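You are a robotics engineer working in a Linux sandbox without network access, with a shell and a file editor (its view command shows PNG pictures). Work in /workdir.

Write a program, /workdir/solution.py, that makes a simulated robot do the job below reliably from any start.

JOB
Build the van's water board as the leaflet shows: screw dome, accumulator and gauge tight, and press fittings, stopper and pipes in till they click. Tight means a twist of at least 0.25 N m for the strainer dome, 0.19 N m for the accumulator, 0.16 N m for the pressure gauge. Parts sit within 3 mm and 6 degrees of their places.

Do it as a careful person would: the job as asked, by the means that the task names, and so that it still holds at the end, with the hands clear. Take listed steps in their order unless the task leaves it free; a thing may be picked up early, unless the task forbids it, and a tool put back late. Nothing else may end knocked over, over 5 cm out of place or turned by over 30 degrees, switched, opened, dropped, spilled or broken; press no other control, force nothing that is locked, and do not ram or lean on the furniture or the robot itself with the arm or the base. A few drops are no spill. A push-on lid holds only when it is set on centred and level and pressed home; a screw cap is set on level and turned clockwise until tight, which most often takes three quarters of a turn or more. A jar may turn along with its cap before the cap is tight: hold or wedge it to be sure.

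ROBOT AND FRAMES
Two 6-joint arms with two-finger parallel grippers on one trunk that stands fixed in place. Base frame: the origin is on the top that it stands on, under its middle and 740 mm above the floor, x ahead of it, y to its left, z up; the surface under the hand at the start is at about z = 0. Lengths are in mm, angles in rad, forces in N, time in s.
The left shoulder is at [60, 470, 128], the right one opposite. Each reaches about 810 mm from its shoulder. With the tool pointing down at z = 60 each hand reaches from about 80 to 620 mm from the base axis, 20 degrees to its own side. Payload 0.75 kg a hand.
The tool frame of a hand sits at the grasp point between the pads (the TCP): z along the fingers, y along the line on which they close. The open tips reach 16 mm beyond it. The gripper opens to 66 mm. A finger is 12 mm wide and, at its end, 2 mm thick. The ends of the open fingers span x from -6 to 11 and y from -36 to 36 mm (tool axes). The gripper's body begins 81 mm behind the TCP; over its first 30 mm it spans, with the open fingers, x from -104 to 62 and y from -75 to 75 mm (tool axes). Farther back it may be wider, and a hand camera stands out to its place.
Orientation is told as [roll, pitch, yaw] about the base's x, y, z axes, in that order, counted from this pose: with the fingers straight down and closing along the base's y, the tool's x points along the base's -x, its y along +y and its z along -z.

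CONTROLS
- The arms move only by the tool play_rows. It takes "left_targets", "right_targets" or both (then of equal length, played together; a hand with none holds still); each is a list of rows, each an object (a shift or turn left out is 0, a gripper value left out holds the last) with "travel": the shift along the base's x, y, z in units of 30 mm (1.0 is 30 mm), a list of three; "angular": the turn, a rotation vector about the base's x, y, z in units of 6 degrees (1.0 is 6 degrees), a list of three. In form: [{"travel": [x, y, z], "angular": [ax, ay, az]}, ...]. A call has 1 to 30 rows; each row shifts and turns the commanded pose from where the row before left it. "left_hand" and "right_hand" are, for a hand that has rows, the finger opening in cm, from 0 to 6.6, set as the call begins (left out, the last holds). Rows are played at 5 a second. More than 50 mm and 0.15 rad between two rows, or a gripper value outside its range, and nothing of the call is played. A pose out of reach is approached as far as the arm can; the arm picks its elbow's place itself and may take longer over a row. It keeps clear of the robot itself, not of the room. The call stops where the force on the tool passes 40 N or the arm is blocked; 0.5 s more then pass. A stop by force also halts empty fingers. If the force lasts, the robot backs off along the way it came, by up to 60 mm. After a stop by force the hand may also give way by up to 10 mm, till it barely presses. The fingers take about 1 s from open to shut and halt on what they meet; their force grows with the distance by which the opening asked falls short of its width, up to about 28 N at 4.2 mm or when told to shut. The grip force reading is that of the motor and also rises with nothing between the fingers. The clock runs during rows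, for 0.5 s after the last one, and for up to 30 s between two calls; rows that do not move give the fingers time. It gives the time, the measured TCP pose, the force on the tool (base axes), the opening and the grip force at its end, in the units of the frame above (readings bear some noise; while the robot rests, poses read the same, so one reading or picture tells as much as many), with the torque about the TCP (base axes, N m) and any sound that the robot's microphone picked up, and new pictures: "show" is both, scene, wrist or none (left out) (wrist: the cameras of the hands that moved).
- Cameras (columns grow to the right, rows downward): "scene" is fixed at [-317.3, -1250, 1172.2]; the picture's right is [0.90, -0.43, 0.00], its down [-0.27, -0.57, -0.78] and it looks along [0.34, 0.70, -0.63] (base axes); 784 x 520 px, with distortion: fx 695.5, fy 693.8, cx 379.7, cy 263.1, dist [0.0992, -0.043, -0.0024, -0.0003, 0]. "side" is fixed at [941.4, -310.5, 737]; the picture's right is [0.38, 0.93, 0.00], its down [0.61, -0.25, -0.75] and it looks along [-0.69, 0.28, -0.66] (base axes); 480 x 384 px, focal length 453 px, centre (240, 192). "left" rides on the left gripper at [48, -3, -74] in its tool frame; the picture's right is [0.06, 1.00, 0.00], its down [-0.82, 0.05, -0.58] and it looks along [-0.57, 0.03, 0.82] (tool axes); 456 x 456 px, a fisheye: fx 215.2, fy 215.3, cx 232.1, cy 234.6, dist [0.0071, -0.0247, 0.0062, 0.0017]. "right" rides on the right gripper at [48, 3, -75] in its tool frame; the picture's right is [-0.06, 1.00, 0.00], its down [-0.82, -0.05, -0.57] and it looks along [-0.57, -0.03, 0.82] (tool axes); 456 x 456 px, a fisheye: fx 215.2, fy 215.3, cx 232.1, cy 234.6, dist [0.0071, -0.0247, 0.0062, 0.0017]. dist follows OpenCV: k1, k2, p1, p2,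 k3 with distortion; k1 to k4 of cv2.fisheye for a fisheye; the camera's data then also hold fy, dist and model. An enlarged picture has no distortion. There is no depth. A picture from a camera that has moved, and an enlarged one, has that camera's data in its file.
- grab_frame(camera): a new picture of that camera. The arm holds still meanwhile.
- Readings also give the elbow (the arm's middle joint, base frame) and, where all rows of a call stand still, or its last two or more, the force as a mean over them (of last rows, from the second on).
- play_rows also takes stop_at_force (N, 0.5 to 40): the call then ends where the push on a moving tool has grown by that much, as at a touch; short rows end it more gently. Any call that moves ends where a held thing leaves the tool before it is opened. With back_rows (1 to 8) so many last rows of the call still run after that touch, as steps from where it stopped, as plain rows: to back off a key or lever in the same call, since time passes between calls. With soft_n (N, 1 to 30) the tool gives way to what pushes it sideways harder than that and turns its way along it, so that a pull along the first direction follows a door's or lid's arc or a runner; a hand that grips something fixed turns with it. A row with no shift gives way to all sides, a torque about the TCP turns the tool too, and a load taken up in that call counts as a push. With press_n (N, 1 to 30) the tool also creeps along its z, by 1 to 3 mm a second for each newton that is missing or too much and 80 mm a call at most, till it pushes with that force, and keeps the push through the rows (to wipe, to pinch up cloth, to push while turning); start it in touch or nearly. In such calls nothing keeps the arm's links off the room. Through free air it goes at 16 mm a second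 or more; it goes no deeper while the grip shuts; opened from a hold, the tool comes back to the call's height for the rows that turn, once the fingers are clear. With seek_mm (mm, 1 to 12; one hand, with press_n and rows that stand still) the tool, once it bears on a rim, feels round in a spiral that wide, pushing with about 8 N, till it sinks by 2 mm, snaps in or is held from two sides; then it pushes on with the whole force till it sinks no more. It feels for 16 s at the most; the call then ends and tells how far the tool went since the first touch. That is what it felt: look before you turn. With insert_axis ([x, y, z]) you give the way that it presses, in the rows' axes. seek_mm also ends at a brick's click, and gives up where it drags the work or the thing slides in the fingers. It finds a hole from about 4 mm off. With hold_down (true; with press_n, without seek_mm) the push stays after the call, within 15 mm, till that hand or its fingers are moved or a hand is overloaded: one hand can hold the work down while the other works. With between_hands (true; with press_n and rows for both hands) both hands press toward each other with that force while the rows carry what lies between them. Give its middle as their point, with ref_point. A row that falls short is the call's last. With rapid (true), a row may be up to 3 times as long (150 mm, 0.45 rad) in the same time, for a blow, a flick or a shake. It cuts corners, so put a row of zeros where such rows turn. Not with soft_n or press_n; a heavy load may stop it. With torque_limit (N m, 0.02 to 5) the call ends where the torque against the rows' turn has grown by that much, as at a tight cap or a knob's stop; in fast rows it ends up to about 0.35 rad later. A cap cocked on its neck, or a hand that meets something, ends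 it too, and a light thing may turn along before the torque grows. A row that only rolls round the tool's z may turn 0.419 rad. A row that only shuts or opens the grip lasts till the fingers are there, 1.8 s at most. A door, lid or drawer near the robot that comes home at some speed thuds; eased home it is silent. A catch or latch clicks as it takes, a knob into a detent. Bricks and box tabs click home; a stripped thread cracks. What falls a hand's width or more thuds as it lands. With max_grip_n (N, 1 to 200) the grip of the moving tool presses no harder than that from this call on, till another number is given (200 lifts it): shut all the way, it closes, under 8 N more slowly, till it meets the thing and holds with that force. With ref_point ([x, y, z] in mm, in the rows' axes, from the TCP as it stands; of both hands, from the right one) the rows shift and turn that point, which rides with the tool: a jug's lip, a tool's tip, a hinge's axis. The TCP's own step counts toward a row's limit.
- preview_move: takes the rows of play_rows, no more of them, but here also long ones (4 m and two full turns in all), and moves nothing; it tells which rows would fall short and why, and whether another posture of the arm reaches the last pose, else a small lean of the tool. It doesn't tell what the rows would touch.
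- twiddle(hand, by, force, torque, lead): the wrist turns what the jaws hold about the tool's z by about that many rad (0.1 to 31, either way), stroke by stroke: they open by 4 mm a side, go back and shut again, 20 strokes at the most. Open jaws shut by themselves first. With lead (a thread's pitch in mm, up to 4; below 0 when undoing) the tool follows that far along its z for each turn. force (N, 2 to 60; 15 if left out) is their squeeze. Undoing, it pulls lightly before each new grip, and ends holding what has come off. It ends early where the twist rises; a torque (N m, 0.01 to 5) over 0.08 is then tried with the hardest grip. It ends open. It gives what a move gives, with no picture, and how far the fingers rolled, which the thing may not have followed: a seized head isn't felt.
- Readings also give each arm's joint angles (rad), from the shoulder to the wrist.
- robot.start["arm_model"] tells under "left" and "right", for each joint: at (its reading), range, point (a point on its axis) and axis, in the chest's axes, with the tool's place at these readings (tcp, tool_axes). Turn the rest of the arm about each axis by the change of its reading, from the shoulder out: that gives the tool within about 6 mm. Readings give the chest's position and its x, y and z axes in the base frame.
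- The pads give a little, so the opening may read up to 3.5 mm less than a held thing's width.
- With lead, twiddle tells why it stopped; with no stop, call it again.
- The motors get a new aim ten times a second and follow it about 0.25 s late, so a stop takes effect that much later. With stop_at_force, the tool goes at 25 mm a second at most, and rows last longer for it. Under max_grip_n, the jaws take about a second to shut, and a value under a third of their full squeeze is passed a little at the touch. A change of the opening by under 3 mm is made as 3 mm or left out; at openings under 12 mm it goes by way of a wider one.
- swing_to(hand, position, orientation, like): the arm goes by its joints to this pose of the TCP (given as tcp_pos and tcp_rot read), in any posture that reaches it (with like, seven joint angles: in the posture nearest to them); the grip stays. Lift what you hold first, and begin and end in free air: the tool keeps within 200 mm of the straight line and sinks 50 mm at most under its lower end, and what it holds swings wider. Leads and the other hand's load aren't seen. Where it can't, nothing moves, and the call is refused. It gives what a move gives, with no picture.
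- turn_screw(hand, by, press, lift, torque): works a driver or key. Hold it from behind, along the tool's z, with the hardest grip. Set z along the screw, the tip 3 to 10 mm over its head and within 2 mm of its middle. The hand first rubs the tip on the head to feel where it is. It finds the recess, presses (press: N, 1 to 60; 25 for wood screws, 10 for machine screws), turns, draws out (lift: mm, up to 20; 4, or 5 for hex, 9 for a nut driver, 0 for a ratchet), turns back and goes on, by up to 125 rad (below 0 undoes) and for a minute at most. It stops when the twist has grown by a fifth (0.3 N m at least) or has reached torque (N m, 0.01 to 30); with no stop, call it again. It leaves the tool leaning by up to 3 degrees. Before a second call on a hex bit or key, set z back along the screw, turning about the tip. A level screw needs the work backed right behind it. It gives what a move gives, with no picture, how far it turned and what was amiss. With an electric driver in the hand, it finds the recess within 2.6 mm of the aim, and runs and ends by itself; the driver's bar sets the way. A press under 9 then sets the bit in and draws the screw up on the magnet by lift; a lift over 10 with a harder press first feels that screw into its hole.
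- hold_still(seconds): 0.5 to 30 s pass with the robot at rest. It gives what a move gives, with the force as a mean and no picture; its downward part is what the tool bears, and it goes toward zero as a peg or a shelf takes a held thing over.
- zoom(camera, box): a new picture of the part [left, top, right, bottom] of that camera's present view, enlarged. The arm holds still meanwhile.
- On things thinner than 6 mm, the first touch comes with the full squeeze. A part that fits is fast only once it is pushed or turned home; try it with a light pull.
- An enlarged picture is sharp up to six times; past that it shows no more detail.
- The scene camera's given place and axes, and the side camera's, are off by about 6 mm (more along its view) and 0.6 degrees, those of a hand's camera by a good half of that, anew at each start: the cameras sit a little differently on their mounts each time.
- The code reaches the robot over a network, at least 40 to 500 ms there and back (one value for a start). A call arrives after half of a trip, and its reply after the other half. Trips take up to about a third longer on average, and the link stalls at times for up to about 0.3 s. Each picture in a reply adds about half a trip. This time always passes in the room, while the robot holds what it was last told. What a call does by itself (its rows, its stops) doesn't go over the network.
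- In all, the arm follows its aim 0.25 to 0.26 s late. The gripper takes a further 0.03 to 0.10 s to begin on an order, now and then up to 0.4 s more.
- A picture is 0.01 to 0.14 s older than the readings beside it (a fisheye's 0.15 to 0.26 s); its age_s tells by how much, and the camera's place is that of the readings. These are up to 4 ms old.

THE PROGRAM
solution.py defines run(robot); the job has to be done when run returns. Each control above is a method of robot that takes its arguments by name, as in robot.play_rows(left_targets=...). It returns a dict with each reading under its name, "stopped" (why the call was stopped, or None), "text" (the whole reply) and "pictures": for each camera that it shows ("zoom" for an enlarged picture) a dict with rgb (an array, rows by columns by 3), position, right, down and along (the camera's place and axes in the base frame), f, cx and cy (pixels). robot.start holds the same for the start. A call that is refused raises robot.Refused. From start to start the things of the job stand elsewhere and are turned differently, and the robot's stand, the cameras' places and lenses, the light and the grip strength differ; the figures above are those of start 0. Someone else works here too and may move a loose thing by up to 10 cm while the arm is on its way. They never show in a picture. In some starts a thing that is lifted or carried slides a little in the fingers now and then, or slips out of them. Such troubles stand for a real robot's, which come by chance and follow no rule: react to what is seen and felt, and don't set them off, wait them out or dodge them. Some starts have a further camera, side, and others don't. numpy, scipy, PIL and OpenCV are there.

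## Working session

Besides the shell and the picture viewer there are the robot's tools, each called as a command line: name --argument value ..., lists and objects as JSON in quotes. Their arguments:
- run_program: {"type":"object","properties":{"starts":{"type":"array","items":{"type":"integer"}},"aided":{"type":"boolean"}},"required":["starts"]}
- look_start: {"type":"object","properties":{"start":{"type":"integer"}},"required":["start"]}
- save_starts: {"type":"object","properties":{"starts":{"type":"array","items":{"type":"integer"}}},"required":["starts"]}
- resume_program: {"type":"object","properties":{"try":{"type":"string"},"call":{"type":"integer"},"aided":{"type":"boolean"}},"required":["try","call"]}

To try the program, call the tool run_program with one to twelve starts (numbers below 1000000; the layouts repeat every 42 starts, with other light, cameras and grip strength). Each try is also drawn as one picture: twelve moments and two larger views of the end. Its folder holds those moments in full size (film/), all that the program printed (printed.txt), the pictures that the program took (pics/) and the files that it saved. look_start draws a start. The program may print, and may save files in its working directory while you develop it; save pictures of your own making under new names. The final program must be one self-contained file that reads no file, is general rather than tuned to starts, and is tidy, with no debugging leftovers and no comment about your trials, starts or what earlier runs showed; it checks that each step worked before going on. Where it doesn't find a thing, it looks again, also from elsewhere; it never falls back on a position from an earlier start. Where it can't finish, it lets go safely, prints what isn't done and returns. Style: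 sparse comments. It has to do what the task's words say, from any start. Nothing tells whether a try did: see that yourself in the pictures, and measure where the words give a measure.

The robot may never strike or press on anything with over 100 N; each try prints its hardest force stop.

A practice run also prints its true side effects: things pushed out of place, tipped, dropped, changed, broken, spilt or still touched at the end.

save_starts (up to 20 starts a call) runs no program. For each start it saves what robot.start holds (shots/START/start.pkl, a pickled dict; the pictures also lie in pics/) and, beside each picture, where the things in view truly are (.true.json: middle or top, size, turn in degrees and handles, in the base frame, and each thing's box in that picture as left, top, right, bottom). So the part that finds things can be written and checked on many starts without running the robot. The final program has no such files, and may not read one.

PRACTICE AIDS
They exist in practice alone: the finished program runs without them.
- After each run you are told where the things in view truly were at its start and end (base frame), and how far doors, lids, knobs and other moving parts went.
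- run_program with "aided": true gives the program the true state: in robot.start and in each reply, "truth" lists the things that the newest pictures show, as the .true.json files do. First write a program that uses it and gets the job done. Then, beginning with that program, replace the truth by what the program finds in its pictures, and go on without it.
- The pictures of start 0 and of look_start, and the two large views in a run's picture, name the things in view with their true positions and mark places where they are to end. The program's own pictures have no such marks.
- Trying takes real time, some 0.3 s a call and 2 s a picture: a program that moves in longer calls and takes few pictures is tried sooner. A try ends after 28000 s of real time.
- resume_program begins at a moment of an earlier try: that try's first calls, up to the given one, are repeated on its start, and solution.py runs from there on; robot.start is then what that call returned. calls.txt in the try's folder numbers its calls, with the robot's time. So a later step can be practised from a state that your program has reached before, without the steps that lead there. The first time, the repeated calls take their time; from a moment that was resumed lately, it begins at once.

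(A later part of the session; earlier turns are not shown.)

```bash
cd /workdir; cat src/60_arm.py; cat tmp/x_dome.py; cat tmp/x_log.py
```

```text
# ---------------------------------------------------------------- the arms

UPPER_ARM, FOREARM, HAND = np.array([59.55, 0, 300]), 300.0, 199.8
FLANGE = np.array([[0, 0, 1.0], [0, 1, 0], [-1, 0, 0]])
DOWN = np.diag([-1.0, 1.0, -1.0])
JOINT_LOW = np.array([-1.6, -1.7, 0.27, -2.8, 0.28, -2.95])
JOINT_HIGH = np.array([2.4, 1.18, 2.85, 2.8, 2.12, 2.95])
LOADED = np.eye(6)[[1, 2, 4]]
OPEN = 66.0
# Expected size of the model's errors: joint zeros, sag of three joints, place of the base, camera mount.
ERROR_SPREAD = np.r_[[0.05] * 6, [0.015] * 3, 10, 50, 3, [3] * 3, [0.007] * 3]
MODEL_NOISE = np.r_[[0.6] * 3, [0.002] * 3]
POSE_NOISE, JOINT_NOISE = np.r_[[0.1] * 3, [0.0008] * 3], 0.0006
# A joint is a spring (N mm per rad) that droops under the arm's weight and sticks within its play.
STIFFNESS = np.array([185, 185, 185, 120, 120, 20]) * 1e3
DROOP = np.array([0, 17.2, 8.8, 0, 2.7, 0]) / 1e3
PLAY, PLAY_BY_LOAD = np.array([[5.3, 4, 6.9, 1.7, 1.4, 4.6], [0, 6, 0, 0, 0, 0]]) / 1e3

FINGER = Hull([(x, y, z) for z, xs, ys in ((16.5, (-3.5, 8), (0, 2)), (-35, (-23, 22), (4, 26)),
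                                           (-50, (-29, 29), (5.4, 27.5)), (-75, (-20, 20), (6, 27.5)))
               for x in xs for y in ys], BLACK)
PALM = [Box((-20, 20), (-76, 76), (-99, -62), BLACK), Box((-38, 20), (-25, 25), (-135, -86), BLACK),
        Hull([(x, y, z) for x, z in ((-103, -96), (-117, -116), (-117, -140), (-30, -140), (-30, -118), (-62, -113))
              for y in (-24, 24)], BLACK)]
CAMERA_BOX = Box((41, 62), (-11, 11), (-125, -73), BLACK)
HAND_HUB = Lathe([(0, -215), (38, -215, BLACK), (38, -130, BLACK), (0, -130, BLACK)])
LINK = Lathe([(0, -30), (50, -30, BLACK), (50, 330, BLACK), (0, 330, BLACK)])
FOOT = Lathe([(113, 0), (113, 6, BLACK), (75, 6, BLACK), (75, 150, BLACK), (0, 150, BLACK)])
MAST = Lathe([(52, 0), (52, 50, GREY), (35, 50, GREY), (35, 130, BLACK), (0, 130, BLACK)])
POLE = Lathe([(35, 0), (35, 800, BLACK)])


def dots(hull, step):
    return np.r_[hull.skin(step)[0], hull.lines[0][::int(step)], hull.points]


FINGER_DOTS = np.r_[[p for p in dots(FINGER, 3) if p[2] > 6], [p for p in dots(FINGER, 9) if p[2] > -62]]
PALM_DOTS = np.concatenate([dots(solid, 14) for solid in PALM + [CAMERA_BOX]])


def aim(place, heading, tilt=0.0, roll=0.0):
    """A tool pose that points down, but leans by tilt toward the heading."""
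    return pose(spin(2, heading) @ spin(1, -np.asarray(tilt)) @ DOWN @ spin(2, roll), place)


def backed(T, distance):
    return shifted(T, -distance * T[..., :3, 2])


def jaws(width):
    return pose(np.eye(3), Y * width / 2), pose(np.diag([1, -1, 1]), -Y * width / 2)


def loads(q):
    """How hard the arm's weight turns each joint."""
    pitch = q[..., 1] + q[..., 2] - np.pi / 2
    hand = np.cos(pitch) * np.cos(q[..., 4]) - np.sin(pitch) * np.sin(q[..., 4]) * np.cos(q[..., 3])
    wrist = np.cos(pitch) * np.cos(q[..., 4]) * np.cos(q[..., 3]) - np.sin(pitch) * np.sin(q[..., 4])
    elbow = np.cos(pitch) + 0.2 * hand
    return np.stack([np.sin(q[..., 1] + 0.2) + 0.6 * elbow, elbow, 0.3 * wrist], -1) @ LOADED


class Trouble(Exception):
    """A step did not go as planned."""


class FellShort(Trouble):
    """An arm did not reach a pose."""


class Stalled(Trouble):
    """A turn met the torque that was asked for."""


class Arm:
    """One arm. Joint angles are always as read; tool() and solve() allow for the errors found so far."""

    def __init__(self, robot, name, state):
        self.robot, self.name, self.state = robot, name, state
        self.sign = -1 if name == "left" else 1
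        self.errors = np.zeros(len(ERROR_SPREAD))
        self.doubt = np.diag(ERROR_SPREAD ** 2)
        self.sightings, self.mishaps = [], []
        self.held = self.hold = None
        self.mount = inv(self.read_pose()) @ View(robot.start["pictures"][name]).T
        self.order = self.q

    def read(self, what):
        return np.array(self.state[f"{self.name}_{what}"], float)

    def read_pose(self):
        return pose(Rotation.from_euler("xyz", self.read("tcp_rot")).as_matrix() @ DOWN, self.read("tcp_pos"))

    @property
    def q(self):
        """The joint angles, sharpened by the finer reading of the tool's pose."""
        q = self.read("joint angles")[[0, 1, 3, 4, 5, 6]]
        J = self.jacobian(q, self.nominal)
        weighted = J.T / POSE_NOISE ** 2
        return q + inv(weighted @ J + np.eye(6) / JOINT_NOISE ** 2) @ weighted @ gap(self.read_pose(), self.nominal(q))

    @property
    def width(self):
        return float(self.read("grip_width"))

    @property
    def torque(self):
        """The torque against a clockwise turn of the hand."""
        return -self.read("torque") @ self.read_pose()[:3, 2]

    @property
    def T(self):
        return self.tool(self.q)

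    @property
    def shoulder(self):
        return [60, -470 * self.sign, 128] + self.errors[9:12]

    def heading(self, place):
        return np.arctan2(place[1] - self.shoulder[1], place[0] - self.shoulder[0])

    @staticmethod
    def offsets(q, errors):
        return errors[..., :6] + loads(q) * (errors[..., 6:9] @ LOADED)

    def chain(self, q, errors):
        """The tool's pose and the elbow's place."""
        q = q + self.offsets(q, errors)
        R = spin(2, self.sign * q[..., 0]) @ spin(1, q[..., 1])
        elbow = [60, -470 * self.sign, 128] + errors[..., 9:12] + R @ UPPER_ARM
        R = R @ spin(1, q[..., 2] - np.pi / 2)
        wrist = elbow + R[..., 0] * FOREARM
        R = R @ spin(0, self.sign * q[..., 3]) @ spin(1, q[..., 4]) @ spin(0, self.sign * q[..., 5])
        return pose(R @ FLANGE, wrist + R[..., 0] * HAND), elbow

    def tool(self, q):
        return self.chain(q, self.errors)[0]

    def nominal(self, q):
        return self.chain(q, np.zeros_like(self.errors))[0]

    @staticmethod
    def jacobian(q, model):
        return gap(model(q + 1e-4 * np.eye(6)), model(q)).T / 1e-4

    def lens_mount(self, errors):
        return nudged(self.mount, errors[..., 12:])

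    def solve(self, T):
        """Joint angles for tool poses, and how far they stay within their ranges (below 0: out of reach)."""
        wrist = T[..., :3, 3] - HAND * T[..., :3, 2] - self.shoulder
        upper, crook = norm(UPPER_ARM), np.arctan2(UPPER_ARM[0], UPPER_ARM[2])
        heading = np.arctan2(wrist[..., 1], wrist[..., 0])
        bend = np.arccos(np.clip((norm(wrist) ** 2 - upper ** 2 - FOREARM ** 2) / (2 * upper * FOREARM), -1, 1))
        lean = (np.arctan2(norm(wrist[..., :2]), wrist[..., 2])
                - np.arctan2(FOREARM * np.sin(bend), upper + FOREARM * np.cos(bend)))
        M = spin(1, np.pi / 2 - lean - bend) @ spin(2, -heading) @ T[..., :3, :3] @ FLANGE.T
        q = np.stack([self.sign * heading, lean - crook, bend + crook, self.sign * np.arctan2(M[..., 1, 0], -M[..., 2, 0]),
                      np.arccos(np.clip(M[..., 0, 0], -1, 1)), self.sign * np.arctan2(M[..., 0, 1], M[..., 0, 2])], -1)
        q = q - self.offsets(q - self.errors[:6], self.errors)
        return q, np.minimum(q - JOINT_LOW, JOINT_HIGH - q).min(-1)

    def camera(self, q):
        """The camera's poses at these joint angles, and their change with each of the model's errors."""
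        trials = (self.errors + 1e-3 * np.r_[np.zeros((1, len(self.errors))), np.diag(ERROR_SPREAD)])[:, None]
        poses = self.chain(q, trials)[0] @ self.lens_mount(trials)
        return poses[0], np.moveaxis(gap(poses[1:], poses[0]), 0, -1) / (1e-3 * ERROR_SPREAD)

    def calibrate(self, T, spread):
        """Refits the model to all camera poses seen so far, most closely to those near the present posture."""
        self.sightings.append((self.q, T, spread))
        q, seen, blur = map(np.array, zip(*self.sightings))
        remoteness = 1.5 - 1.3 * np.exp(-norm(q - q[-1]) / 0.4 - np.arange(len(q))[::-1] / 8)
        weights = inv(blur + remoteness[:, None, None] ** 2 * np.diag(MODEL_NOISE ** 2))
        for round_ in range(5):
            model, J = self.camera(q)
            miss = gap(seen, model)
            misfit = np.einsum("ni,nij,nj->n", miss, weights, miss) * (round_ > 1)
            weighted = np.swapaxes(J, 1, 2) @ weights / (1 + misfit / 40)[:, None, None]
            self.doubt = inv((weighted @ J).sum(0) + np.diag(ERROR_SPREAD ** -2))
            self.errors += self.doubt @ (np.einsum("nij,nj->i", weighted, miss) - self.errors / ERROR_SPREAD ** 2)
        unexplained = apply(T, 110 * Z) - apply(self.camera(q[-1:])[0][0], 110 * Z)
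        if norm(unexplained) > 2.5:
            self.errors[9:12] += unexplained

    def hand_solids(self):
        return [FINGER.placed(self.T @ jaw) for jaw in jaws(self.width)] + [solid.placed(self.T) for solid in PALM]

    def link_solids(self):
        T, elbow = self.chain(self.q, self.errors)
        wrist = T[:3, 3] - HAND * T[:3, 2]
        return [LINK.placed(at(self.shoulder, elbow - self.shoulder)), LINK.placed(at(elbow, wrist - elbow))]

    def solids(self):
        return self.hand_solids() + self.link_solids() + [CAMERA_BOX.placed(self.T), HAND_HUB.placed(self.T)]

    @staticmethod
    def finger_room(T, width, obstacles, cap):
        points = FINGER_DOTS + Y * np.reshape(width, (-1, 1, 1)) / 2
        return nearest(obstacles, apply(T, np.concatenate([points, points * [1, -1, 1]], 1)), cap).min(1)

    def body_room(self, q, obstacles, cap):
        T, elbow = self.chain(q, self.errors)
        forearm = T[:, :3, 3] - HAND * T[:, :3, 2] - elbow
        bones = np.concatenate([elbow[:, None] + np.linspace(0, 1, 8)[:, None] * forearm[:, None],
                                apply(T, Z * [[-145], [-172]])], 1)
        return np.min([nearest(obstacles, points, cap + margin).min(1) - margin
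                       for points, margin in ((apply(T, PALM_DOTS), 6), (bones, 48))], 0)

    def room(self, q, obstacles, cap):
        """The least gap, up to cap, between the obstacles and the arm with what it holds."""
        T = self.tool(q)
        room = np.minimum(self.finger_room(T, self.width, obstacles, cap), self.body_room(q, obstacles, cap))
        if self.held:
            room = np.minimum(room, nearest(obstacles, apply(T @ self.hold, self.held.shell), cap).min(1))
        return room

    def risk(self, q):
        """A cost for postures that bring the fingers near the arm's base, or are like one in which a step failed."""
        room = norm(apply(self.nominal(q), [[0, 35, -29], [0, -35, -29]]) - [65, -470 * self.sign, 45]).min(-1) - 136
        return (np.clip(2 - room / 10, 0, 4) ** 2 + 40 * np.maximum(q[..., 2] - 2.55, 0) ** 2
                + sum(4 * np.exp(-norm((q - bad) * [8, 8, 8, 3, 3, 2]) ** 2 / 4) for bad in self.mishaps))

    @contextlib.contextmanager
    def trying(self, T):
        try:
            yield
        except Trouble:
            self.mishaps.append(self.solve(T)[0])
            raise

    def play(self, nudges, width=None, **options):
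        """Plays rows, given as nudges in the frame of the readings."""
        rows = [{"travel": (d[:3] / 30).tolist(), "angular": (np.degrees(d[3:]) / 6).tolist()} for d in nudges]
        if width is not None:
            options[f"{self.name}_hand"] = float(np.clip(width, 0, OPEN)) / 10
        for first in range(0, len(rows), 30):
            self.state.update(self.robot.play_rows(**{f"{self.name}_targets": rows[first:first + 30]}, **options))
            self.state["sounds"] += re.findall(r"heard: (.*)", self.state["text"])
            stopped, text = self.state["stopped"], self.state["text"]
            if stopped or "out of reach" in text:
                self.order = self.q + DROOP * loads(self.q)
            if self.held:
                self.held.T = self.T @ self.hold
                if "left the tool" in text or self.width < 2:
                    self.held.seen, self.held = False, None
                    raise Trouble("it slipped out of the fingers")
            if stopped:
                raise (Stalled if "torque" in stopped else Trouble)(stopped)
            if "out of reach" in text:
                raise FellShort("the arm fell short")

    def grip(self, width, force=200):
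        if abs(width - self.width) > 1.5:
            self.play(np.zeros((2 if width else 5, 6)), width, max_grip_n=force)

    def command(self, orders, **options):
        """Moves the springs' points of rest through these joint angles."""
        orders = np.array([self.order, *orders])
        poses = self.nominal(orders - DROOP * loads(orders))
        moves = gap(poses[1:], poses[:-1])
        pieces = np.maximum(norm(moves[:, :3]) / 48, norm(moves[:, 3:]) / 0.145).astype(int) + 1
        self.order = orders[-1]
        self.play([*np.repeat(moves / pieces[:, None], pieces, 0), np.zeros(6)], **options)

    def steps(self, stations, step):
        """Joint angles at most step mm apart that lead from the present ones through the stations."""
        stations = np.array([self.q, *stations])
        fine = np.concatenate([np.linspace(a, b, 40) for a, b in zip(stations, stations[1:])])
        poses = self.nominal(fine)
        moves = gap(poses[1:], poses[:-1])
        effort = np.r_[0, np.cumsum(np.max([norm(moves[:, :3]) / step, norm(moves[:, 3:]) / min(0.135, step / 100),
                                            np.abs(np.diff(fine, axis=0)).max(1) / 0.25], 0))]
        marks = np.linspace(0, effort[-1], int(effort[-1]) + 2)
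        return np.stack([np.interp(marks, effort, joint) for joint in fine.T], 1)

    def follow(self, stations, step=40, push=None):
        """Goes through the stations, leading each joint by its play. With push (N, downward) a touch is expected."""
        path = self.steps(stations, step)
        play = PLAY + PLAY_BY_LOAD * np.abs(loads(path))
        leans = [np.clip((self.order - path[0]) / play[0], -1, 1)]
        for change in np.diff(path, axis=0):
            leans.append(np.clip(leans[-1] + change / 0.0005, -1, 1))
        self.command((path + play * leans)[1:] + self.strain(push or 0))
        if push is None:
            miss = self.q - path[-1]
            self.order = self.order + miss - np.clip(miss * 0.6, -0.002, 0.002)

    def strain(self, push):
        return -push * self.jacobian(self.q, self.tool)[2] / STIFFNESS

    def press(self, push):
        """Builds up a downward push where the tool stands."""
        self.command(np.linspace(self.order, self.q + self.strain(push), 5)[1:])

    def twist(self, by, **options):
        """Turns the hand clockwise."""
        self.command(self.order + np.linspace(0, by * self.sign * np.eye(6)[5], int(by / 0.135) + 2)[1:], **options)

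    def wind_up(self, torque):
        """Turns the hand on by small steps until it bears that torque at rest. Tells whether it came to that."""
        for _ in range(24):
            self.twist(np.clip(torque - self.torque, 0.1, 0.3) * 1e3 / STIFFNESS[5])
            if self.torque > torque:
                return True
        return False

    def glide(self, T, step=10, push=None):
        """Moves the tool to T in a straight line."""
        way = gap(T, self.T)
        share = np.linspace(0, 1, int(norm(way[:3]) / 10 + norm(way[3:]) / 0.05) + 2)[1:, None]
        self.follow(self.solve(nudged(self.T, share * way))[0], step, push)

    def reach(self, T, within=1.0, step=10):
        """Glides to T until the tool, or the end of what it holds, is within so many mm of its place or is blocked."""
        point, miss = self.hold[:3, 3] if self.held else np.zeros(3), np.inf
        for _ in range(4):
            self.glide(T, step)
            before, miss = miss, norm((apply(T, point) - apply(self.T, point)) * [1, 1, 0.6])
            if not within < miss < max(0.75 * before, 3):
                break
        return miss



def dtruth(c,arm):
    T=c.robot.grab_frame(camera=c.other(arm).name)['truth']
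    d=[t for t in T if t['name']=='strainer dome']; p=[t for t in T if t['name']=='manifold plate']
    return ','.join(str(int(x)) for x in [*(np.array(d[0]['centre'])-p[0]['centre']-[42,108,48]),d[0]['tilt']]) if d and p else '?'
LINE=[]; ON=[0]
_gl=Arm.glide
def glide(s,T,step=10,push=None):
    z=s.T[2,3]; a=norm(gap(T,s.T)[3:]); c=CELL[0]
    if ON[0] and step==2: LINE.append('| '+dtruth(c,s))
    if ON[0] and step==3: LINE.append('> '+dtruth(c,s))
    try: _gl(s,T,step,push)
    except Trouble as e: LINE.append('STOP%d'%step); raise
    if ON[0] and step==5: LINE.append('t%.1f'%a)
    if ON[0] and step==3: LINE.append('up%.1f'%(s.T[2,3]-z))
Arm.glide=glide
_st=Job.start_thread
def start_thread(s,part,put):
    H[0]=0; ON[0]=1; LINE[:]=['e%.1f'%ERR[N[0]],put.arm.name[0]+'%d'%np.degrees(angle(put.tool[:3,2],-Z))]
    try: _st(s,part,put)
    finally: ON[0]=0; builtins.print(*LINE); log('THREAD',*LINE)
    N[0]+=1; arm=put.arm
    if N[0]<len(TILTS):
        arm.glide(pose(spin(2,0.75)@arm.T[:3,:3],arm.T[:3,3]),step=6,push=0); arm.glide(shifted(arm.T,47*Z))
        s.set_down(part,s.taken); raise Again
class Again(BaseException): pass
Job.start_thread=start_thread; N=[0]; TILTS=[0]*9; ERR=[0,0,2.5,0,3,0,2,0,0]; H=[0]
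_ho=Job.hover
def hover(s,part,put):
    _ho(s,part,put)
    if ON[0] and not H[0]: put.arm.hold=inv(put.arm.T)@shifted(put.arm.T@put.arm.hold,spin(2,START+N[0]*1.3)@X*ERR[N[0]])
    H[0]+=1
Job.hover=hover
_si=Station.__init__
def si(s,grasps,arm,T,rise):
    _si(s,grasps,arm,T,rise)
    if DOME[0] and rise!=LIFT: s.costs[angle(grasps.tools(T)[...,:3,2],-Z)<TILTS[N[0]]]=np.inf
Station.__init__=si; DOME=[0]
def run(robot):
    c=Job(robot); STEPS[2:]=[]
    Job.screw=lambda s,p:(_ for _ in ()).throw(Abort)
    try:
        for arm in c.arms: c.look(arm, robot.start["pictures"][arm.name])
        c.survey()
        for n in ('seal','screen'): c.install(c.parts[n])
        DOME[0]=1
        while True:
            try: c.install(c.parts['dome']); break
            except Again: pass
    except Abort: pass


import pickle,time,os,re,traceback,builtins
def print(*a,**k):
    builtins.print(*(a if 'file' in k else [str(x)[:70] for x in a]),**k)
    if 'file' not in k: log('!!',*a)
from PIL import Image
np.set_printoptions(linewidth=200,suppress=True,precision=2)
START=int(re.search(r'start(\d+)',os.getcwd()).group(1))
DBG=open('dbg.txt','w')
def fmt(x):
    if isinstance(x,np.ndarray): return '['+' '.join(fmt(v) for v in x)+']'
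    if isinstance(x,(float,np.floating)): return ('%.2f'%x).replace('0.','.') if abs(x)<.995 else '%.1f'%x
    return str(x)
def log(*a): print(*[fmt(x) for x in a if not(isinstance(x,str) and not x)],file=DBG,flush=True)
class Spy:
    def __init__(s,r): s.r=r; s.start=r.start; s.Refused=r.Refused; s.n=0; s.last=r.start
    def __getattr__(s,k):
        def f(**a): s.n+=1; s.last=getattr(s.r,k)(**a); return s.last
        return f
_init=Cell.__init__
def init(self,robot): _init(self,Spy(robot)); CELL[:]=[self]
Cell.__init__=init; CELL=[]
_play=Arm.play
def play(self,nudges,width=None,**k):
    try: _play(self,nudges,width,**k)
    finally:
        s=self.state; T=self.T
        extra=[l[:260] for l in s['text'].split('\n') if not re.match(r'(t:|left_|right_|chest|left joints|right joints|stops so|stopped:)',l)]
        log(f"  #{self.robot.n} t{s['t']:.0f} {self.name[0]}{len(nudges)}",*(('tip',self.held.T[:3,3],self.held.axis[:2]) if self.held else (T[:3,3],np.degrees(angle(T[:3,2],-Z)))),'F',np.int32(self.read('wrist_force').round()),*(('w',self.width,float(self.read('grasp_force'))) if width is not None or self.held else ()),*extra,self.q if extra and 'reach' in extra[0] else '')
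Arm.play=play
_look=Cell.look; NV=[0]
def pack(v):
    v=copy.copy(v); v.rgb=cv2.imencode('.png',np.uint8(np.round(v.rgb*255/v.white)))[1]; v.usable=cv2.imencode('.png',np.uint8(v.usable))[1]; return dict(v.__dict__)
def look(self,arm,picture=None):
    e=arm.camera(arm.q[None])[0][0]; v=_look(self,arm,picture); NV[0]+=1; v.n=NV[0]
    log(f'  look{NV[0]} {arm.name[0]}',v.share,gap(v.T,e)[:3])
    pickle.dump(dict(view=pack(v),parts={n:p.T for n,p in self.parts.items()},done=[n for n,p in self.parts.items() if p.done],tool=arm.T,width=arm.width,arm=arm.name,held=[(a.held and a.held.name,a.hold) for a in self.arms],leaflet=self.leaflet and self.leaflet.T,errors=[a.errors for a in self.arms],cal=[(a.doubt,a.sightings,a.mount) for a in self.arms],state={k:x for k,x in self.state.items() if k not in('pictures','truth','arm_model')},truth=self.robot.last.get('truth')),open(f'v{NV[0]}.pkl','wb'))
    return v
Cell.look=look
NS=[0]
def snap(c,P,tag,size=130):
    for cam in ('side','scene'):
        if cam not in c.robot.start['pictures']: continue
        v=View(c.robot.start['pictures'][cam]); Q=np.asarray(P,float)-Y*np.mean([a.errors[10] for a in c.arms]); u,w=v.project(Q); h=size/2*v.focal[0]/norm(Q-v.eye)
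        try: r=c.robot.zoom(camera=cam,box=[int(u-h*1.25),int(w-h),int(u+h*1.25),int(w+h)])
        except c.robot.Refused as e: continue
        Image.fromarray(r['pictures']['zoom']['rgb']).save(f'z{NS[0]:02d}_{tag}.png'); break
    NS[0]+=1
def wrap(cls,name,before=None,after=None):
    f=getattr(cls,name)
    def g(self,*a,**k):
        x=before(self,*a,**k) if before else None; r=f(self,*a,**k)
        if after: after(self,r,x,*a,**k)
        return r
    setattr(cls,name,g)
for _n in ('pick','set_down','hover','search','push_down','push_home','screw','install','check'):
    if hasattr(Job,_n): wrap(Job,_n,lambda s,p,*a,_n=_n,**k: log(_n.upper(),p.name,*((a[0].arm.name,'tilt',np.degrees(angle(a[0].tool[:3,2],-Z)),'at',apply(inv(a[0].T),a[0].tool[:3,3])[2],'open',a[0].opening,a[0].T[:3,3],a[0].T[:3,2]) if a and isinstance(a[0],Hold) else ())))
FITS=[]
wrap(Job,'fit',None,lambda s,r,*a:FITS.append(r))
wrap(Job,'measure',lambda s,a,v,*x:FITS.clear() or a.hold,lambda s,r,h,a,v,*x:log(' hold',[w.n for w in v],*[np.array(f[:3]) for f in FITS],gap(a.hold,h)*[1,1,1,57,57,57]))
Job.accept=lambda s,*a:Cell.accept(*a)
wrap(Job,'accept',lambda s,p,f,*x:p.T,lambda s,r,T,p,f,*x:log(' seen' if r else ' UNSEEN',p.name,*((p.centre,p.axis) if r else ()),*(('moved',p.centre-apply(T,p.middle)) if r and T is not None else ()),*[np.array(x[:3]) for x in sorted(f,key=lambda x:-x.merit)[:2]]))
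wrap(Arm,'twist',None,lambda s,r,x,*a,**k:log('  twist',*a,'M',s.torque))
def yaws(s): return [(t['name'][:9],t['yaw']) for t in s.robot.grab_frame(camera=s.name).get('truth',[]) if norm(np.array(t['centre'][:2])-s.T[:2,3]+[0,s.errors[10]])<30 and re.search('r dome|accu|gauge',t['name'])]
_wu=Arm.wind_up
def wind_up(s,m):
    if 'truth' not in s.robot.start: return _wu(s,m)
    log('WIND',m,yaws(s),np.degrees(s.q[5])); r=_wu(s,m); log('WIND',r,yaws(s),np.degrees(s.q[5]))
    if r:
        for _ in range(4): s.twist(.005)
        log('WIND+',yaws(s),np.degrees(s.q[5]))
    return r
Arm.wind_up=wind_up
class Abort(BaseException): pass
NT=[0]; T0=time.time()
def _after(s,r,x,p):
    log('END',p.name,p.done,'real',int(time.time()-T0),'cpu',int(time.process_time()))
wrap(Job,'install',None,_after)
def _lg(s):
    NT[0]+=1
    if NT[0]>MAXT: raise Abort
wrap(Job,'let_go',_lg); MAXT=14
def run(robot):
    try: Job(robot).build()
    except Abort: builtins.print('ABORT')
wrap(Arm,'press',lambda s,p:log('  press',p))
def restore(robot,run,v):
    d=pickle.load(open(f'/workdir/runs/{run}/v{v}.pkl','rb')); s0=pickle.load(open(f'/workdir/shots/{START%42}/start.pkl','rb')); robot.start={**s0,**robot.start,'pictures':s0['pictures']}
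    c=Job(robot); c.leaflet=LEAFLET.placed(d['leaflet'])
    for n,T in d['parts'].items(): c.parts[n].T=T; c.parts[n].seen=True; c.parts[n].done=n in d['done']
    for a,e,(h,H) in zip(c.arms,d['errors'],d['held']): a.errors=e; a.held=h and c.parts[h]; a.hold=H
    for a,x in zip(c.arms,d.get('cal',())): a.doubt,a.sightings,a.mount=x
    return c
```

```bash
cd /workdir; ls runs | tail -20; for d in runs/048_*; do echo $d; grep -h THREAD $d/dbg.txt | cut -c1-220; done
```

```text
037_start2029
037_start2033
037_start2039
038_start2021
039_start2021
040_start2021
041_start2021
042_start2021
043_start2021
044_start2021
045_start2021
046_start2016
047_start2018
047_start2021
047_start2028
047_start60
048_start2018
048_start2021
048_start2033
048_start60
runs/048_start2018
THREAD e0.0 l9 | 1,-2,7,2 t0.6 > 0,0,0,0 up0.3
THREAD e0.0 l9 | -1,1,7,1 t0.6 > -1,0,0,0 up1.5
THREAD e2.5 l9 | 2,0,5,5 t0.6 > 0,-2,1,4 up4.8 | 2,0,7,3 t0.6 > 0,-1,1,3 up5.6 | 2,-1,7,2 t0.6 > 0,-1,1,3 up5.4
THREAD e2.5 l9 | 2,0,6,1 t0.6 > 1,-1,1,4 up5.1 | 2,1,7,5 t0.6 > 2,0,2,5 up3.2
THREAD e0.0 l9 | -2,-2,5,6 t0.6 > 0,4,3,1 up5.0 | -1,-1,6,1 t0.6 > 0,0,0,0 up0.9
THREAD e3.0 l9 | -4,-2,7,4 t0.6 > 2,6,4,3 up3.7 | -4,-2,4,1 t0.6 > -1,1,1,4 up4.7 | 1,-2,6,7 t0.6 > -5,-5,4,2 up1.6
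THREAD e0.0 l9 | 0,-1,5,4 t0.6 > 1,0,1,3 up2.8
THREAD e2.0 l9 | 0,-3,5,6 t0.6 > -1,0,0,0 up1.6
THREAD e0.0 l9 | 0,0,6,4 t0.6 > 0,1,0,0 up0.8
THREAD e0.0 l9 | -1,-1,6,4 t0.6 > 0,0,0,0 up2.1
runs/048_start2021
THREAD e0.0 l9 | 0,-1,5,0 t0.6 > 0,0,0,0 up1.6
THREAD e0.0 l9 | 0,1,7,3 t0.6 > -1,0,0,0 up1.5
THREAD e2.5 l9 | -2,0,5,2 t0.6 > 0,1,0,0 up1.1
THREAD e0.0 l9 | -1,-2,9,15 t0.6 > 0,0,0,0 up2.0
THREAD e3.0 l9 | 3,-1,7,2 t0.6 > 1,-1,2,5 up4.9 | 2,-2,6,5 t0.6 > 1,-2,2,6 up8.3 | 2,-2,9,9 t0.6 > 3,-1,2,9 up4.6
THREAD e3.0 l10 | 4,-2,6,2 t0.2 > 4,-5,4,1 up3.6 | 4,-1,7,2 t0.2 > 4,-5,3,1 up4.7 | 4,-1,7,2 t0.2 > 0,-1,0,0 up1.9
THREAD e0.0 l10 | 0,0,5,2 t0.2 > 0,0,0,0 up0.5
THREAD e2.0 l10 | -2,1,5,2 t0.2 > 0,0,0,0 up2.6
THREAD e0.0 l10 | 0,-1,5,1 t0.2 > 1,-1,0,0 up2.8
THREAD e0.0 l10 | 0,-1,6,0 t0.2 > 0,0,0,0 up1.3
runs/048_start2033
THREAD e0.0 l10 | 1,0,6,1 t0.2 > 0,0,0,0 up2.6
THREAD e0.0 l10 | 0,-1,7,1 t0.2 > -1,0,0,0 up0.0
THREAD e2.5 l10 | -3,0,6,1 t0.2 > 0,0,0,0 up0.1
THREAD e0.0 l10 | 2,1,5,1 t0.2 > 0,0,0,0 up0.9
THREAD e3.0 l10 | 3,-4,3,0 t0.6 > -3,-7,3,1 up3.4
THREAD e0.0 l10 | 1,-3,7,2 t0.6 > -3,-3,4,1 up6.0 | 2,-2,7,1 t0.6 > 0,0,0,0 up1.8
THREAD e2.0 l10
THREAD e2.0 l0 | 1,1,7,1 t0.6 > 0,0,0,0 up0.0
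THREAD e0.0 l0 | 2,-1,7,1 t0.2 > 0,0,0,0 up0.1
THREAD e0.0 l0 | 0,-1,7,1 t0.2 > 0,0,0,0 up1.4
runs/048_start60
THREAD e0.0 l9 | 1,-1,5,2 t0.6 > 0,0,0,0 up0.5
THREAD e0.0 l9 | -2,-1,6,1 t0.6 > -1,0,0,0 up0.2
THREAD e2.5 l9 | -2,-1,5,2 t0.6 > -2,3,2,6 up5.8 | -2,-1,6,5 t0.6 > 0,2,1,5 up4.0 | 0,-1,6,1 t0.6 > 0,0,0,0 up0.2
THREAD e0.0 l9 | 0,1,7,1 t0.6 > 0,0,0,0 up0.2
THREAD e3.0 l9 | 2,-3,7,1 t0.6 > 0,-4,3,1 up4.7 | 1,-2,6,4 t0.6 > 1,-1,1,4 up3.5 | 2,-2,6,3 t0.6 > 1,-1,1,3 up7.2
THREAD e3.0 l10 | 1,-3,6,2 t0.6 > 0,0,0,0 up4.8 | 2,-3,6,2 t0.6 > 0,-1,0,0 up5.8 | -1,-4,5,2 t0.6 > -4,-1,3,1 up6.7
THREAD e3.0 l9 | 0,-4,5,2 t0.6 > -4,-4,2,3 up2.6
THREAD e0.0 l9 | -2,-2,5,3 t0.6 > -3,-1,3,0 up3.7 | -1,-3,6,3 t0.6 > -1,-1,2,5 up5.8 | -3,-6,10,2 t0.6 > -6,-2,4,2 up6.3
THREAD e0.0 l19 | 2,0,6,1 t0.4 > 0,0,0,0 up0.1
THREAD e2.0 l19 | 0,1,6,1 t0.4 > 0,0,0,0 up1.1
THREAD e0.0 l19 | 1,-1,6,2 t0.4 > 0,0,0,0 up0.5
THREAD e0.0 l19 | 1,1,4,1 t0.4 > 0,0,0,0 up1.1
```

```bash
cd /workdir; cat src/70_cell.py; cat src/75_plan.py
```

```text
# ---------------------------------------------------------------- the work cell

LEAFLET = Hull([(x, y, z) for x, z in ((0, 0), (135, 266), (140, 266), (193, 0)) for y in (-210, 210)], WHITE, blur=1.0)
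LEAFLET.coat = [values[LEAFLET.skin(14)[1][:, 0] < -0.5] for values in LEAFLET.skin(14)]
ANY_LEAFLET = Hull([(x, y, z) for x, z in ((480, 0), (615, 266), (735, 266), (735, 0)) for y in (-400, 400)], WHITE)
# Places (x, distance from the middle, z), tilts and rolls of a hand that looks over its half of the bench.
SURVEY = [(340, 90, 210, 0.25, 0.9), (190, 130, 200, 0, -0.5), (230, 300, 190, -0.25, 0.7),
          (490, 250, 230, 0.2, -1.2), (470, 440, 210, 0, 1.5), (290, 430, 190, -0.1, 0)]


class Fit(NamedTuple):
    merit: float
    share: float
    support: float
    T: np.ndarray


class Cell:
    """What is known about the bench, and the moves and looks that keep to it."""

    def __init__(self, robot):
        self.robot = robot
        self.state = dict(robot.start, sounds=[])
        self.arms = [Arm(robot, name, self.state) for name in ("left", "right")]
        self.parts = {part.name: part for part in kit()}
        self.leaflet = None

    def other(self, arm):
        return self.arms[arm is self.arms[0]]

    def fixtures(self):
        mast = np.mean([arm.errors[9:12] for arm in self.arms], 0) * [1, 1, 0]
        return ([FOOT.placed(at(arm.shoulder * [1, 1, 0])) for arm in self.arms]
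                + [MAST.placed(at(mast)), POLE.placed(at(mast + Z * 60, (-0.35, 0, 1)))])

    def known(self, but=()):
        return [part for part in self.parts.values() if part.T is not None and part not in but]

    def scene(self, but=()):
        return SCENERY + self.fixtures() + self.known(but) + ([self.leaflet] if self.leaflet else [])

    def obstacles(self, but=()):
        return GROUND + [WALL, self.leaflet or ANY_LEAFLET] + self.fixtures() + self.known(but)

    def look(self, arm, picture=None):
        """A picture from the arm's camera, placed by the board's edges; it also improves the arm's model."""
        view = View(picture or self.robot.grab_frame(camera=arm.name)["pictures"][arm.name])
        (expected,), (J,) = arm.camera(arm.q[None])
        doubt = J @ arm.doubt @ J.T + np.diag((2 * MODEL_NOISE) ** 2)
        view.T = expected
        view.hide(arm.hand_solids() + arm.link_solids() + self.other(arm).solids())
        scene = self.scene()
        unsure = np.trace(doubt[:3, :3]) + 250 ** 2 * np.trace(doubt[3:, 3:]) > 5 ** 2
        for widen in (1, 2, 1) if unsure else (0, 16):
            view.T = expected
            if widen:
                align_camera(view, scene, doubt * widen)
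            view.balance(scene)
            view.share, spread = locate_camera(view, LANDMARKS, scene, inv(doubt * max(widen, 4)),
                                               (10, 6, 3, 2) if widen else (5, 2))
            firm, near = np.trace(spread[:3, :3]) < 6 ** 2, norm(view.eye - expected[:3, 3]) < 3.5
            if view.share > 0.55 and (firm if widen else near):
                arm.calibrate(view.T, spread)
                break
        view.T = arm.camera(arm.q[None])[0][0]
        if arm.held:
            arm.held.T = arm.T @ arm.hold
        return view

    def evidence(self, views, but=()):
        veils = self.fixtures() + self.known(but) + ([self.leaflet] if self.leaflet else [])
        return [Evidence(view, SCENERY, veils) for view in views]

    def find_leaflet(self, views):
        def from_numbers(v):
            return pose(spin(2, v[..., 2]), v * [1, 1, 0])

        evidence = self.evidence(views)
        leaflet = LEAFLET.placed(from_numbers(climb(lambda v: weigh(LEAFLET, from_numbers(v), evidence)[0],
                                                    [505, 0, 0], np.diag([20, 90, 0.04]) ** 2, 8, 56)))
        if refine(leaflet, views, self.scene(), looseness(leaflet, [9, 9, 1], [0.002, 0.002, 0.04]), (8, 4, 3)) > 0.2:
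            self.leaflet = leaflet

    def find(self, part, views, also):
        """Looks for the part anywhere on the bench and at the further poses. Tells whether it was found."""
        evidence = self.evidence(views, but=[part])
        poses = np.reshape([*also, *(T for place in likely_places(part, evidence, 5 if part.key == YELLOW else 3)
                                     for T in search_near(part, place, evidence, 0.2 * part.reach))], (-1, 4, 4))
        alike = [other for other in self.parts.values() if other.kind == part.kind]
        rough = weigh(part, poses, evidence)[0]
        fits = []
        for k in np.argsort(-rough)[:6]:
            if rough[k] > 0.5 * rough.max() or k < len(also):
                best = sorted(evidence, key=lambda e: -e.weigh(part, poses[k][None])[1, 0])[:5]
                fit = self.fit(part, poses[k], best, looseness(part.placed(poses[k]), 4, 0.15), (4, 2, 2))
                if max(alike, key=lambda other: weigh(other, fit.T[None], best)[0, 0]) is part:
                    fits.append(fit)
        return self.accept(part, fits)

    def fit(self, part, T, evidence, spread, searches=(10, 5, 2, 2)):
        guess = part.placed(T)
        share = refine(guess, [e.view for e in evidence], self.scene(but=[part]), spread * part.opacity ** 2, searches)
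        support, area = weigh(part, guess.T[None], evidence)[:, 0]
        sunk = max(dropped(part, guess.T)[2, 3] - guess.T[2, 3] - 2, 0) * (guess.centre[2] < 45)
        return Fit(support / np.sqrt(area + 1) * share ** 2 / (1 + min(sunk, 6) / 3), share,
                   support / (area + 50) / part.opacity ** 1.5, guess.T)

    @staticmethod
    def accept(part, fits, faint=False):
        least_share, least_support = (0.3, -0.8) if faint else (0.4, 0.5)
        best = max(fits, key=lambda fit: fit.merit, default=None)
        part.seen = bool(best and best.share > least_share and best.support > least_support)
        if part.seen:
            part.T = settled(part, best.T) if part.opacity < 1 else best.T
        return part.seen

    def track(self, part, views, shift=2.0, turn=0.05, also=()):
        """Tells whether the part is about where it was, or at one of the other poses, and sharpens its pose."""
        evidence, spread = self.evidence(views, but=[part]), looseness(part, shift, turn)
        return self.accept(part, [self.fit(part, T, evidence, spread) for T in (part.T, *also)], part.opacity < 1)

    def measure(self, arm, views):
        """Finds how the held part sits in the fingers, in which it may have slid or swung."""
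        def slid(v):
            return arm.T @ nudged(np.eye(4), v @ np.eye(6)[[0, 2, 4]]) @ arm.hold

        part = arm.held
        evidence = self.evidence(views, but=[part])
        to_world = np.kron(np.eye(2), arm.T[:3, :3])
        spread = to_world @ looseness(part.placed(arm.hold), [2, 0.7, 2], [0.015, 0.06, 0.015], np.zeros(3)) @ to_world.T
        best = self.fit(part, part.T, evidence, spread)
        if best.share < 0.5:
            slide = climb(lambda v: weigh(part, slid(v), evidence)[0], np.zeros(3), np.diag([5, 5, 0.25]) ** 2, 6, 70)
            far = self.fit(part, slid(slide), evidence, spread)
            if far.share > 0.62 and far.merit > 2 * max(best.merit, 0):
                best = far
        if best.share < 0.25 * part.opacity ** 2:
            raise Trouble("it does not show in the hand")
        if best.share > 0.35 and best.support > 0.3:
            part.T, arm.hold = best.T, inv(arm.T) @ best.T

    def survey(self):
        """Looks over the whole bench and finds the loose parts."""
        views = []
        for arm in self.arms:
            self.park(self.other(arm))
            for x, y, z, tilt, roll in SURVEY[::-arm.sign]:
                place = np.array([x, -arm.sign * y, z]) + RANDOM.uniform(-20, 20, 3) * [1, 1, 0] * bool(self.leaflet)
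                with contextlib.suppress(Trouble):
                    self.travel(arm, arm.solve(aim(place, arm.heading(place), tilt, -arm.sign * roll))[0])
                    views.append(self.look(arm))
        if not self.leaflet:
            self.find_leaflet(views)
        last_seen = {part: [part.T] * part.seen for part in self.parts.values() if not part.done}
        for part in last_seen:
            part.T, part.seen = None, False
        for part in [*last_seen] * 3:
            if not part.seen:
                self.find(part, views, last_seen[part])

    def inspect(self, arm, place, distance, views, but=()):
        """Adds to the views a picture of the place, if it can take one from a new side."""
        heading, dip, away = grid(compass(16), (0.5, 0.7, 0.9, 1.1, 1.3), distance + np.array([0, 40, 90])).T
        sight = spin(2, heading) @ spin(1, dip) @ X
        eyes = place - sight * away[:, None]
        tools = aim(eyes, heading, np.pi / 2 - dip - 0.25)
        q, slack = arm.solve(shifted(tools, -tools[:, :3, :3] @ arm.mount[:3, 3]))
        cost = away / 100 + sum(2 * (sight @ unit(place - view.eye)) ** 2 for view in views) + norm(q - arm.q) / 10
        usable = (slack > 0.05) & (eyes[:, 2] > 0.85 * distance)
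        screens = self.other(arm).solids() + self.obstacles(but)
        for k in np.flatnonzero(usable)[np.argsort(cost[usable])]:
            depth = cast(screens, eyes[k], unit(place + grid((-10, 10), (-10, 10), (0, 20)) - eyes[k]))[0]
            if (depth > away[k] - 25).mean() > 0.7 and arm.room(q[k:k + 1], screens + self.known(), 25)[0] > 22:
                with contextlib.suppress(Trouble):
                    self.travel(arm, q[k])
                    return views + [self.look(arm)]
        return views

    def search(self, part, also):
        """Looks for a part again: first round the place where it was last, then everywhere."""
        if part.T is not None:
            place, views = np.r_[part.centre[:2], 25], []
            arm = min(self.arms, key=lambda arm: norm(arm.shoulder - place))
            self.park(self.other(arm))
            arm.grip(OPEN)
            for distance in (260, 260, 230):
                views = self.inspect(arm, place, distance, views, but=[part])
            if views and self.find(part, views, also):
                return
        self.survey()
        if not part.seen:
            raise Trouble("it is not to be seen")

    def route(self, arm, goal):
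        """Joint stations that lead the arm to the goal clear of everything, or None."""
        obstacles = self.obstacles(but=[arm.held]) + self.other(arm).solids()
        start = arm.q
        ends = arm.room(np.array([start, goal]), obstacles, 25)

        def free(stations):
            stations = [start, *stations]
            way = np.concatenate([np.linspace(a, b, int(norm((b - a) * [30, 30, 25, 12, 12, 7])) + 2)
                                  for a, b in zip(stations, stations[1:])])
            tools = arm.tool(way)
            places, wrists = tools[:, :3, 3], backed(tools, HAND)[:, :3, 3]
            outreach = norm((wrists - arm.shoulder)[:, :2])
            if outreach.min() < min(110, outreach[0], outreach[-1]) - 15:
                return False
            need = np.minimum(20, np.min([end - 1 + 0.15 * norm(places - p) for end, p in zip(ends, places[[0, -1]])], 0))
            return all((arm.room(way[k::4], obstacles, 21) >= need[k::4]).all()
                       for k in range(min(4, len(way))))

        def raised(q, by):
            return q + by * np.array([0, -1, 0, 0, 0, 0])

        plans = [[goal]] + [[raised(start, a), raised(goal, b), goal]
                            for a, b in sorted(itertools.product((0, 0.15, 0.3, 0.5), repeat=2), key=sum)[1:]]
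        for spread in np.linspace(0.1, 0.7, 80):
            shares = np.sort(RANDOM.uniform(-0.2, 1.2, (2, 6)).clip(0, 1), axis=0)
            detour = start + shares * (goal - start) + RANDOM.normal(0, spread, (2, 6)) * [0.5, 0.5, 0.5, 1, 1, 0]
            plans.append([*np.clip(raised(detour, spread), JOINT_LOW, JOINT_HIGH), goal])
        return next(filter(free, plans), None)

    def travel(self, arm, goal, tries=3):
        stations = self.route(arm, np.clip(goal, JOINT_LOW, JOINT_HIGH))
        if stations is None:
            raise Trouble(f"no clear way for the {arm.name} arm")
        try:
            arm.follow(stations, step=28 if arm.held else 38)
        except FellShort:
            if tries == 1:
                raise
            self.travel(arm, goal, tries - 1)

    def park(self, arm):
        home = np.array([-0.1, -0.25, 1.5, 0, 1.7, arm.q[5]])
        if np.abs(arm.q - home).max() > 0.25:
            self.travel(arm, home)


# ---------------------------------------------------------------- choosing grasps

# Where the pads may meet a part: (height along its axis, offset from it, thickness, cost).
HANDLES = {
    "seal": [(2, 24.4, 5.2, 0), (2, -24.4, 5.2, 0)],
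    "screen": [(32, 0, 29.5, 0), (24, 0, 29, 0.2)],
    "dome": [(30, 0, 52, 0)],
    "accumulator": [(68, 0, 56, 0), (52, 0, 56, 0.4), (86, 0, 56, 0.3)],
    "gauge": [(35, 0, 42, 0)],
    "fitting": [(47, 0, 24, 0), (37, 0, 23.5, 0.2), (27, 0, 24, 1.0), (4, 0, 12, 2.0)],
    "stopper": [(29, 0, 21.6, 0), (24, 0, 21.6, 0.4), (4, 0, 12, 2.0)],
    "pipe": [(54, 0, 12, 0), (40, 0, 12, 0.3)],
}
REVERSIBLE, STEADY = ("seal", "screen"), ("seal", "screen", "dome")
SPINS = compass(24)
APPROACH, LIFT = 45.0, 32.0
LEG_COST = 2.0
HAND_CORNERS = np.concatenate([solid.points for solid in [FINGER, CAMERA_BOX] + PALM])


def upright(T):
    """The same pose of a turned part, but with its y level."""
    axis = T[:3, 2]
    return pose(spin(2, np.arctan2(axis[1], axis[0])) @ spin(1, angle(axis, Z)), T[:3, 3])


def reversed_pose(part):
    return part.T @ pose(spin(0, np.pi), Z * part.length)


def cramp(room, slack):
    return 4 / (np.clip(room, 0, 9) + 1) + 5 / slack


class Grasps:
    """All the ways to hold a part, by its sides or by its ends, apart from the turn about its axis."""

    def __init__(self, part):
        ways = []
        for depth in (12, 14) if part.kind == "seal" else (0, 6, 9):
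            for height, offset, span, cost in HANDLES[part.kind]:
                tools = backed(aim([0, offset, height], 0, compass(36)), depth)
                gaps = Arm.finger_room(shifted(tools, 2 * Z), span + 3, [part.placed(np.eye(4))], 1)
                ways += [(tool, span, cost + (depth / 12) ** 2) for tool in tools[gaps > -abs(offset)]]
            if part.length < OPEN - 5:
                tools = backed(aim(part.middle, 0, np.pi / 2, [-np.pi / 2, np.pi / 2]), depth + abs(offset))
                ways += [(tool, part.length, 2 + (depth / 12) ** 2) for tool in tools]
        self.poses, self.span, self.cost = map(np.array, zip(*ways))

    def tools(self, T):
        return upright(T) @ pose(spin(2, SPINS), np.zeros(3)) @ self.poses[:, None]


class Station:
    """A pose of a part, with the cost of holding it there for one arm, by grasp and turn."""

    def __init__(self, grasps, arm, T, rise):
        self.grasps, self.arm, self.T, self.rise = grasps, arm, T, rise
        self.checked = np.zeros(len(grasps.cost), bool)
        tools = grasps.tools(T)
        tilt = angle(tools[..., :3, 2], -Z)
        cant = np.abs(tools[..., 2, 1])
        headroom = (tools[..., 2, :3] @ HAND_CORNERS.T).min(-1) + tools[..., 2, 3]
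        self.costs = np.where((tilt < 1.3) & (cant < 0.75) & (headroom > -1.5),
                              tilt ** 2 + 5 * cant ** 2 + grasps.cost[:, None] / 2, np.inf)
        self.cramp = cramp(headroom, 18)
        self.costs += self.cramp
        self.widths = np.zeros(tilt.shape)
        able = np.isfinite(self.costs)
        tools = tools[able]
        q, slack = arm.solve(np.array([tools, backed(tools, APPROACH), shifted(tools, Z * rise)]))
        self.costs[able] += np.where(slack.min(0) > 0, 0.05 / (np.abs(slack.min(0)) + 0.03) + arm.risk(q[0]), np.inf)

    def check(self, obstacles, wanted, leeway):
        """Adds the cost of tight room to the wanted grasps, and picks their openings."""
        grasp, turn = np.nonzero(np.isfinite(self.costs) & (wanted & ~self.checked)[:, None])
        self.checked |= wanted
        for batch in np.array_split(np.arange(len(grasp)), len(grasp) // 300 + 1) if len(grasp) else ():
            where = grasp[batch], turn[batch]
            tools, span = self.grasps.tools(self.T)[where], self.grasps.span[where[0]]
            widths = np.minimum(span + np.array([[18], [12], [7]]), OPEN)
            room = np.array([self.arm.finger_room(tools, width, obstacles, 9) for width in widths]) + leeway
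            choice = np.minimum(room, (widths - span) / 2 * 0.8).round(1).argmax(0), np.arange(len(span))
            self.widths[where], room = widths[choice], room[choice]
            for way in (backed(tools, 12), backed(tools, 28), shifted(tools, Z * self.rise / 2)):
                room = np.minimum(room, self.arm.finger_room(way, widths[choice], obstacles, 9) + leeway)
            for way in (tools, backed(tools, APPROACH), shifted(tools, Z * self.rise)):
                if (room > 0).any():
                    room[room > 0] = np.minimum(room[room > 0],
                                                self.arm.body_room(self.arm.solve(way[room > 0])[0], obstacles, 9))
            self.costs[where] += np.where(room > 0, cramp(room, widths[choice] - span) - self.cramp[where], np.inf)

    def hold(self, grasp):
        turn = self.costs[grasp].argmin()
        return Hold(self.arm, self.T, self.grasps.tools(self.T)[grasp, turn], self.grasps.span[grasp],
                    self.widths[grasp, turn])


class Hold(NamedTuple):
    arm: Arm
    T: np.ndarray
    tool: np.ndarray
    span: float
    opening: float


def resting_poses(part, obstacles):
    """Poses on free and level ground in which a part can be put down between two grasps."""
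    spots = grid(np.arange(100, 481, 20), np.arange(-400, 401, 20), [0])
    spots[:, 2] = ground(spots)
    around = spots[:, None] + spin(2, compass(12)) @ X * (part.reach + 12)
    room = nearest(obstacles[2:], spots + Z * 15, 80) - part.reach - 12
    room[(np.abs(ground(around) - spots[:, 2:]).max(1) > 1) | (spots[:, 2] > MAT_TOP + 1)] = 0
    poses = []
    while room.max() > 0:
        spot = spots[(room - (room <= 0) * 100 - np.abs(spots[:, 1]) / 50).argmax()]
        room[norm(spots - spot) < 130] = 0
        if part.kind in STEADY:
            poses.append(dropped(part, posed(part, spot, 0, 0)))
        poses += list(dropped(part, posed(part, spot, compass(8), 0.85 if part.kind == "seal" else np.pi / 2)))
    return poses


def way_out(part, neighbours):
    """The direction in which a part is lifted: straight up, unless that takes a neighbour along."""
    ways = np.r_[[Z], *(spin(2, compass(12)) @ spin(1, lean) @ Z for lean in (0.5, 0.8, 1.1))]
    swept = apply(part.T, part.shell) + ways[:, None, None] * np.linspace(5, LIFT, 6)[:, None, None]
    overlap = -nearest(neighbours, swept, 1).min(2).clip(None, 0).mean(1)
    return ways[(overlap + 2 * angle(ways, Z)).argmin()]


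def plan(part, goal, rise, arms, obstacles, leeway=0):
    """The first leg of the best way to bring a part to its goal: how it is taken up and how it is put down.
    The fingers may brush what is near by leeway mm."""
    grasps = Grasps(part)
    starts = [part.T] + [reversed_pose(part)] * (part.kind in REVERSIBLE)
    nodes = [[Station(grasps, arm, goal, rise) for arm in arms]]
    for poses, enough in ((starts, 13), (resting_poses(part, obstacles), np.inf)):
        nodes += [[Station(grasps, arm, T, LIFT) for arm in arms] for T in poses]
        while True:
            costs = np.array([[station.costs.min(1) for station in node] for node in nodes], np.float32)
            costs = costs.reshape(len(nodes), -1)
            legs = np.array([(costs + row).min(1) for row in costs]) + LEG_COST
            total, onward = dijkstra(legs, indices=0, return_predecessors=True)
            way = [1 + total[1:1 + len(starts)].argmin()]
            if not total[way[0]] < enough:
                break
            used = []
            while way[-1]:
                way.append(onward[way[-1]])
                choices = costs[way[-2:]].sum(0).reshape(len(arms), -1)
                side = choices.min(1).argmin()
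                used += [(nodes[k][side], choices[side]) for k in way[-2:]]
            if all(station.checked[choices.argmin()] for station, choices in used):
                return [station.hold(choices.argmin()) for station, choices in used[:2]]
            for station, choices in used:
                station.check(obstacles, choices < choices.min() + 1, leeway)
    return plan(part, goal, rise, arms, obstacles, leeway + 2) if leeway < 4 else None
```

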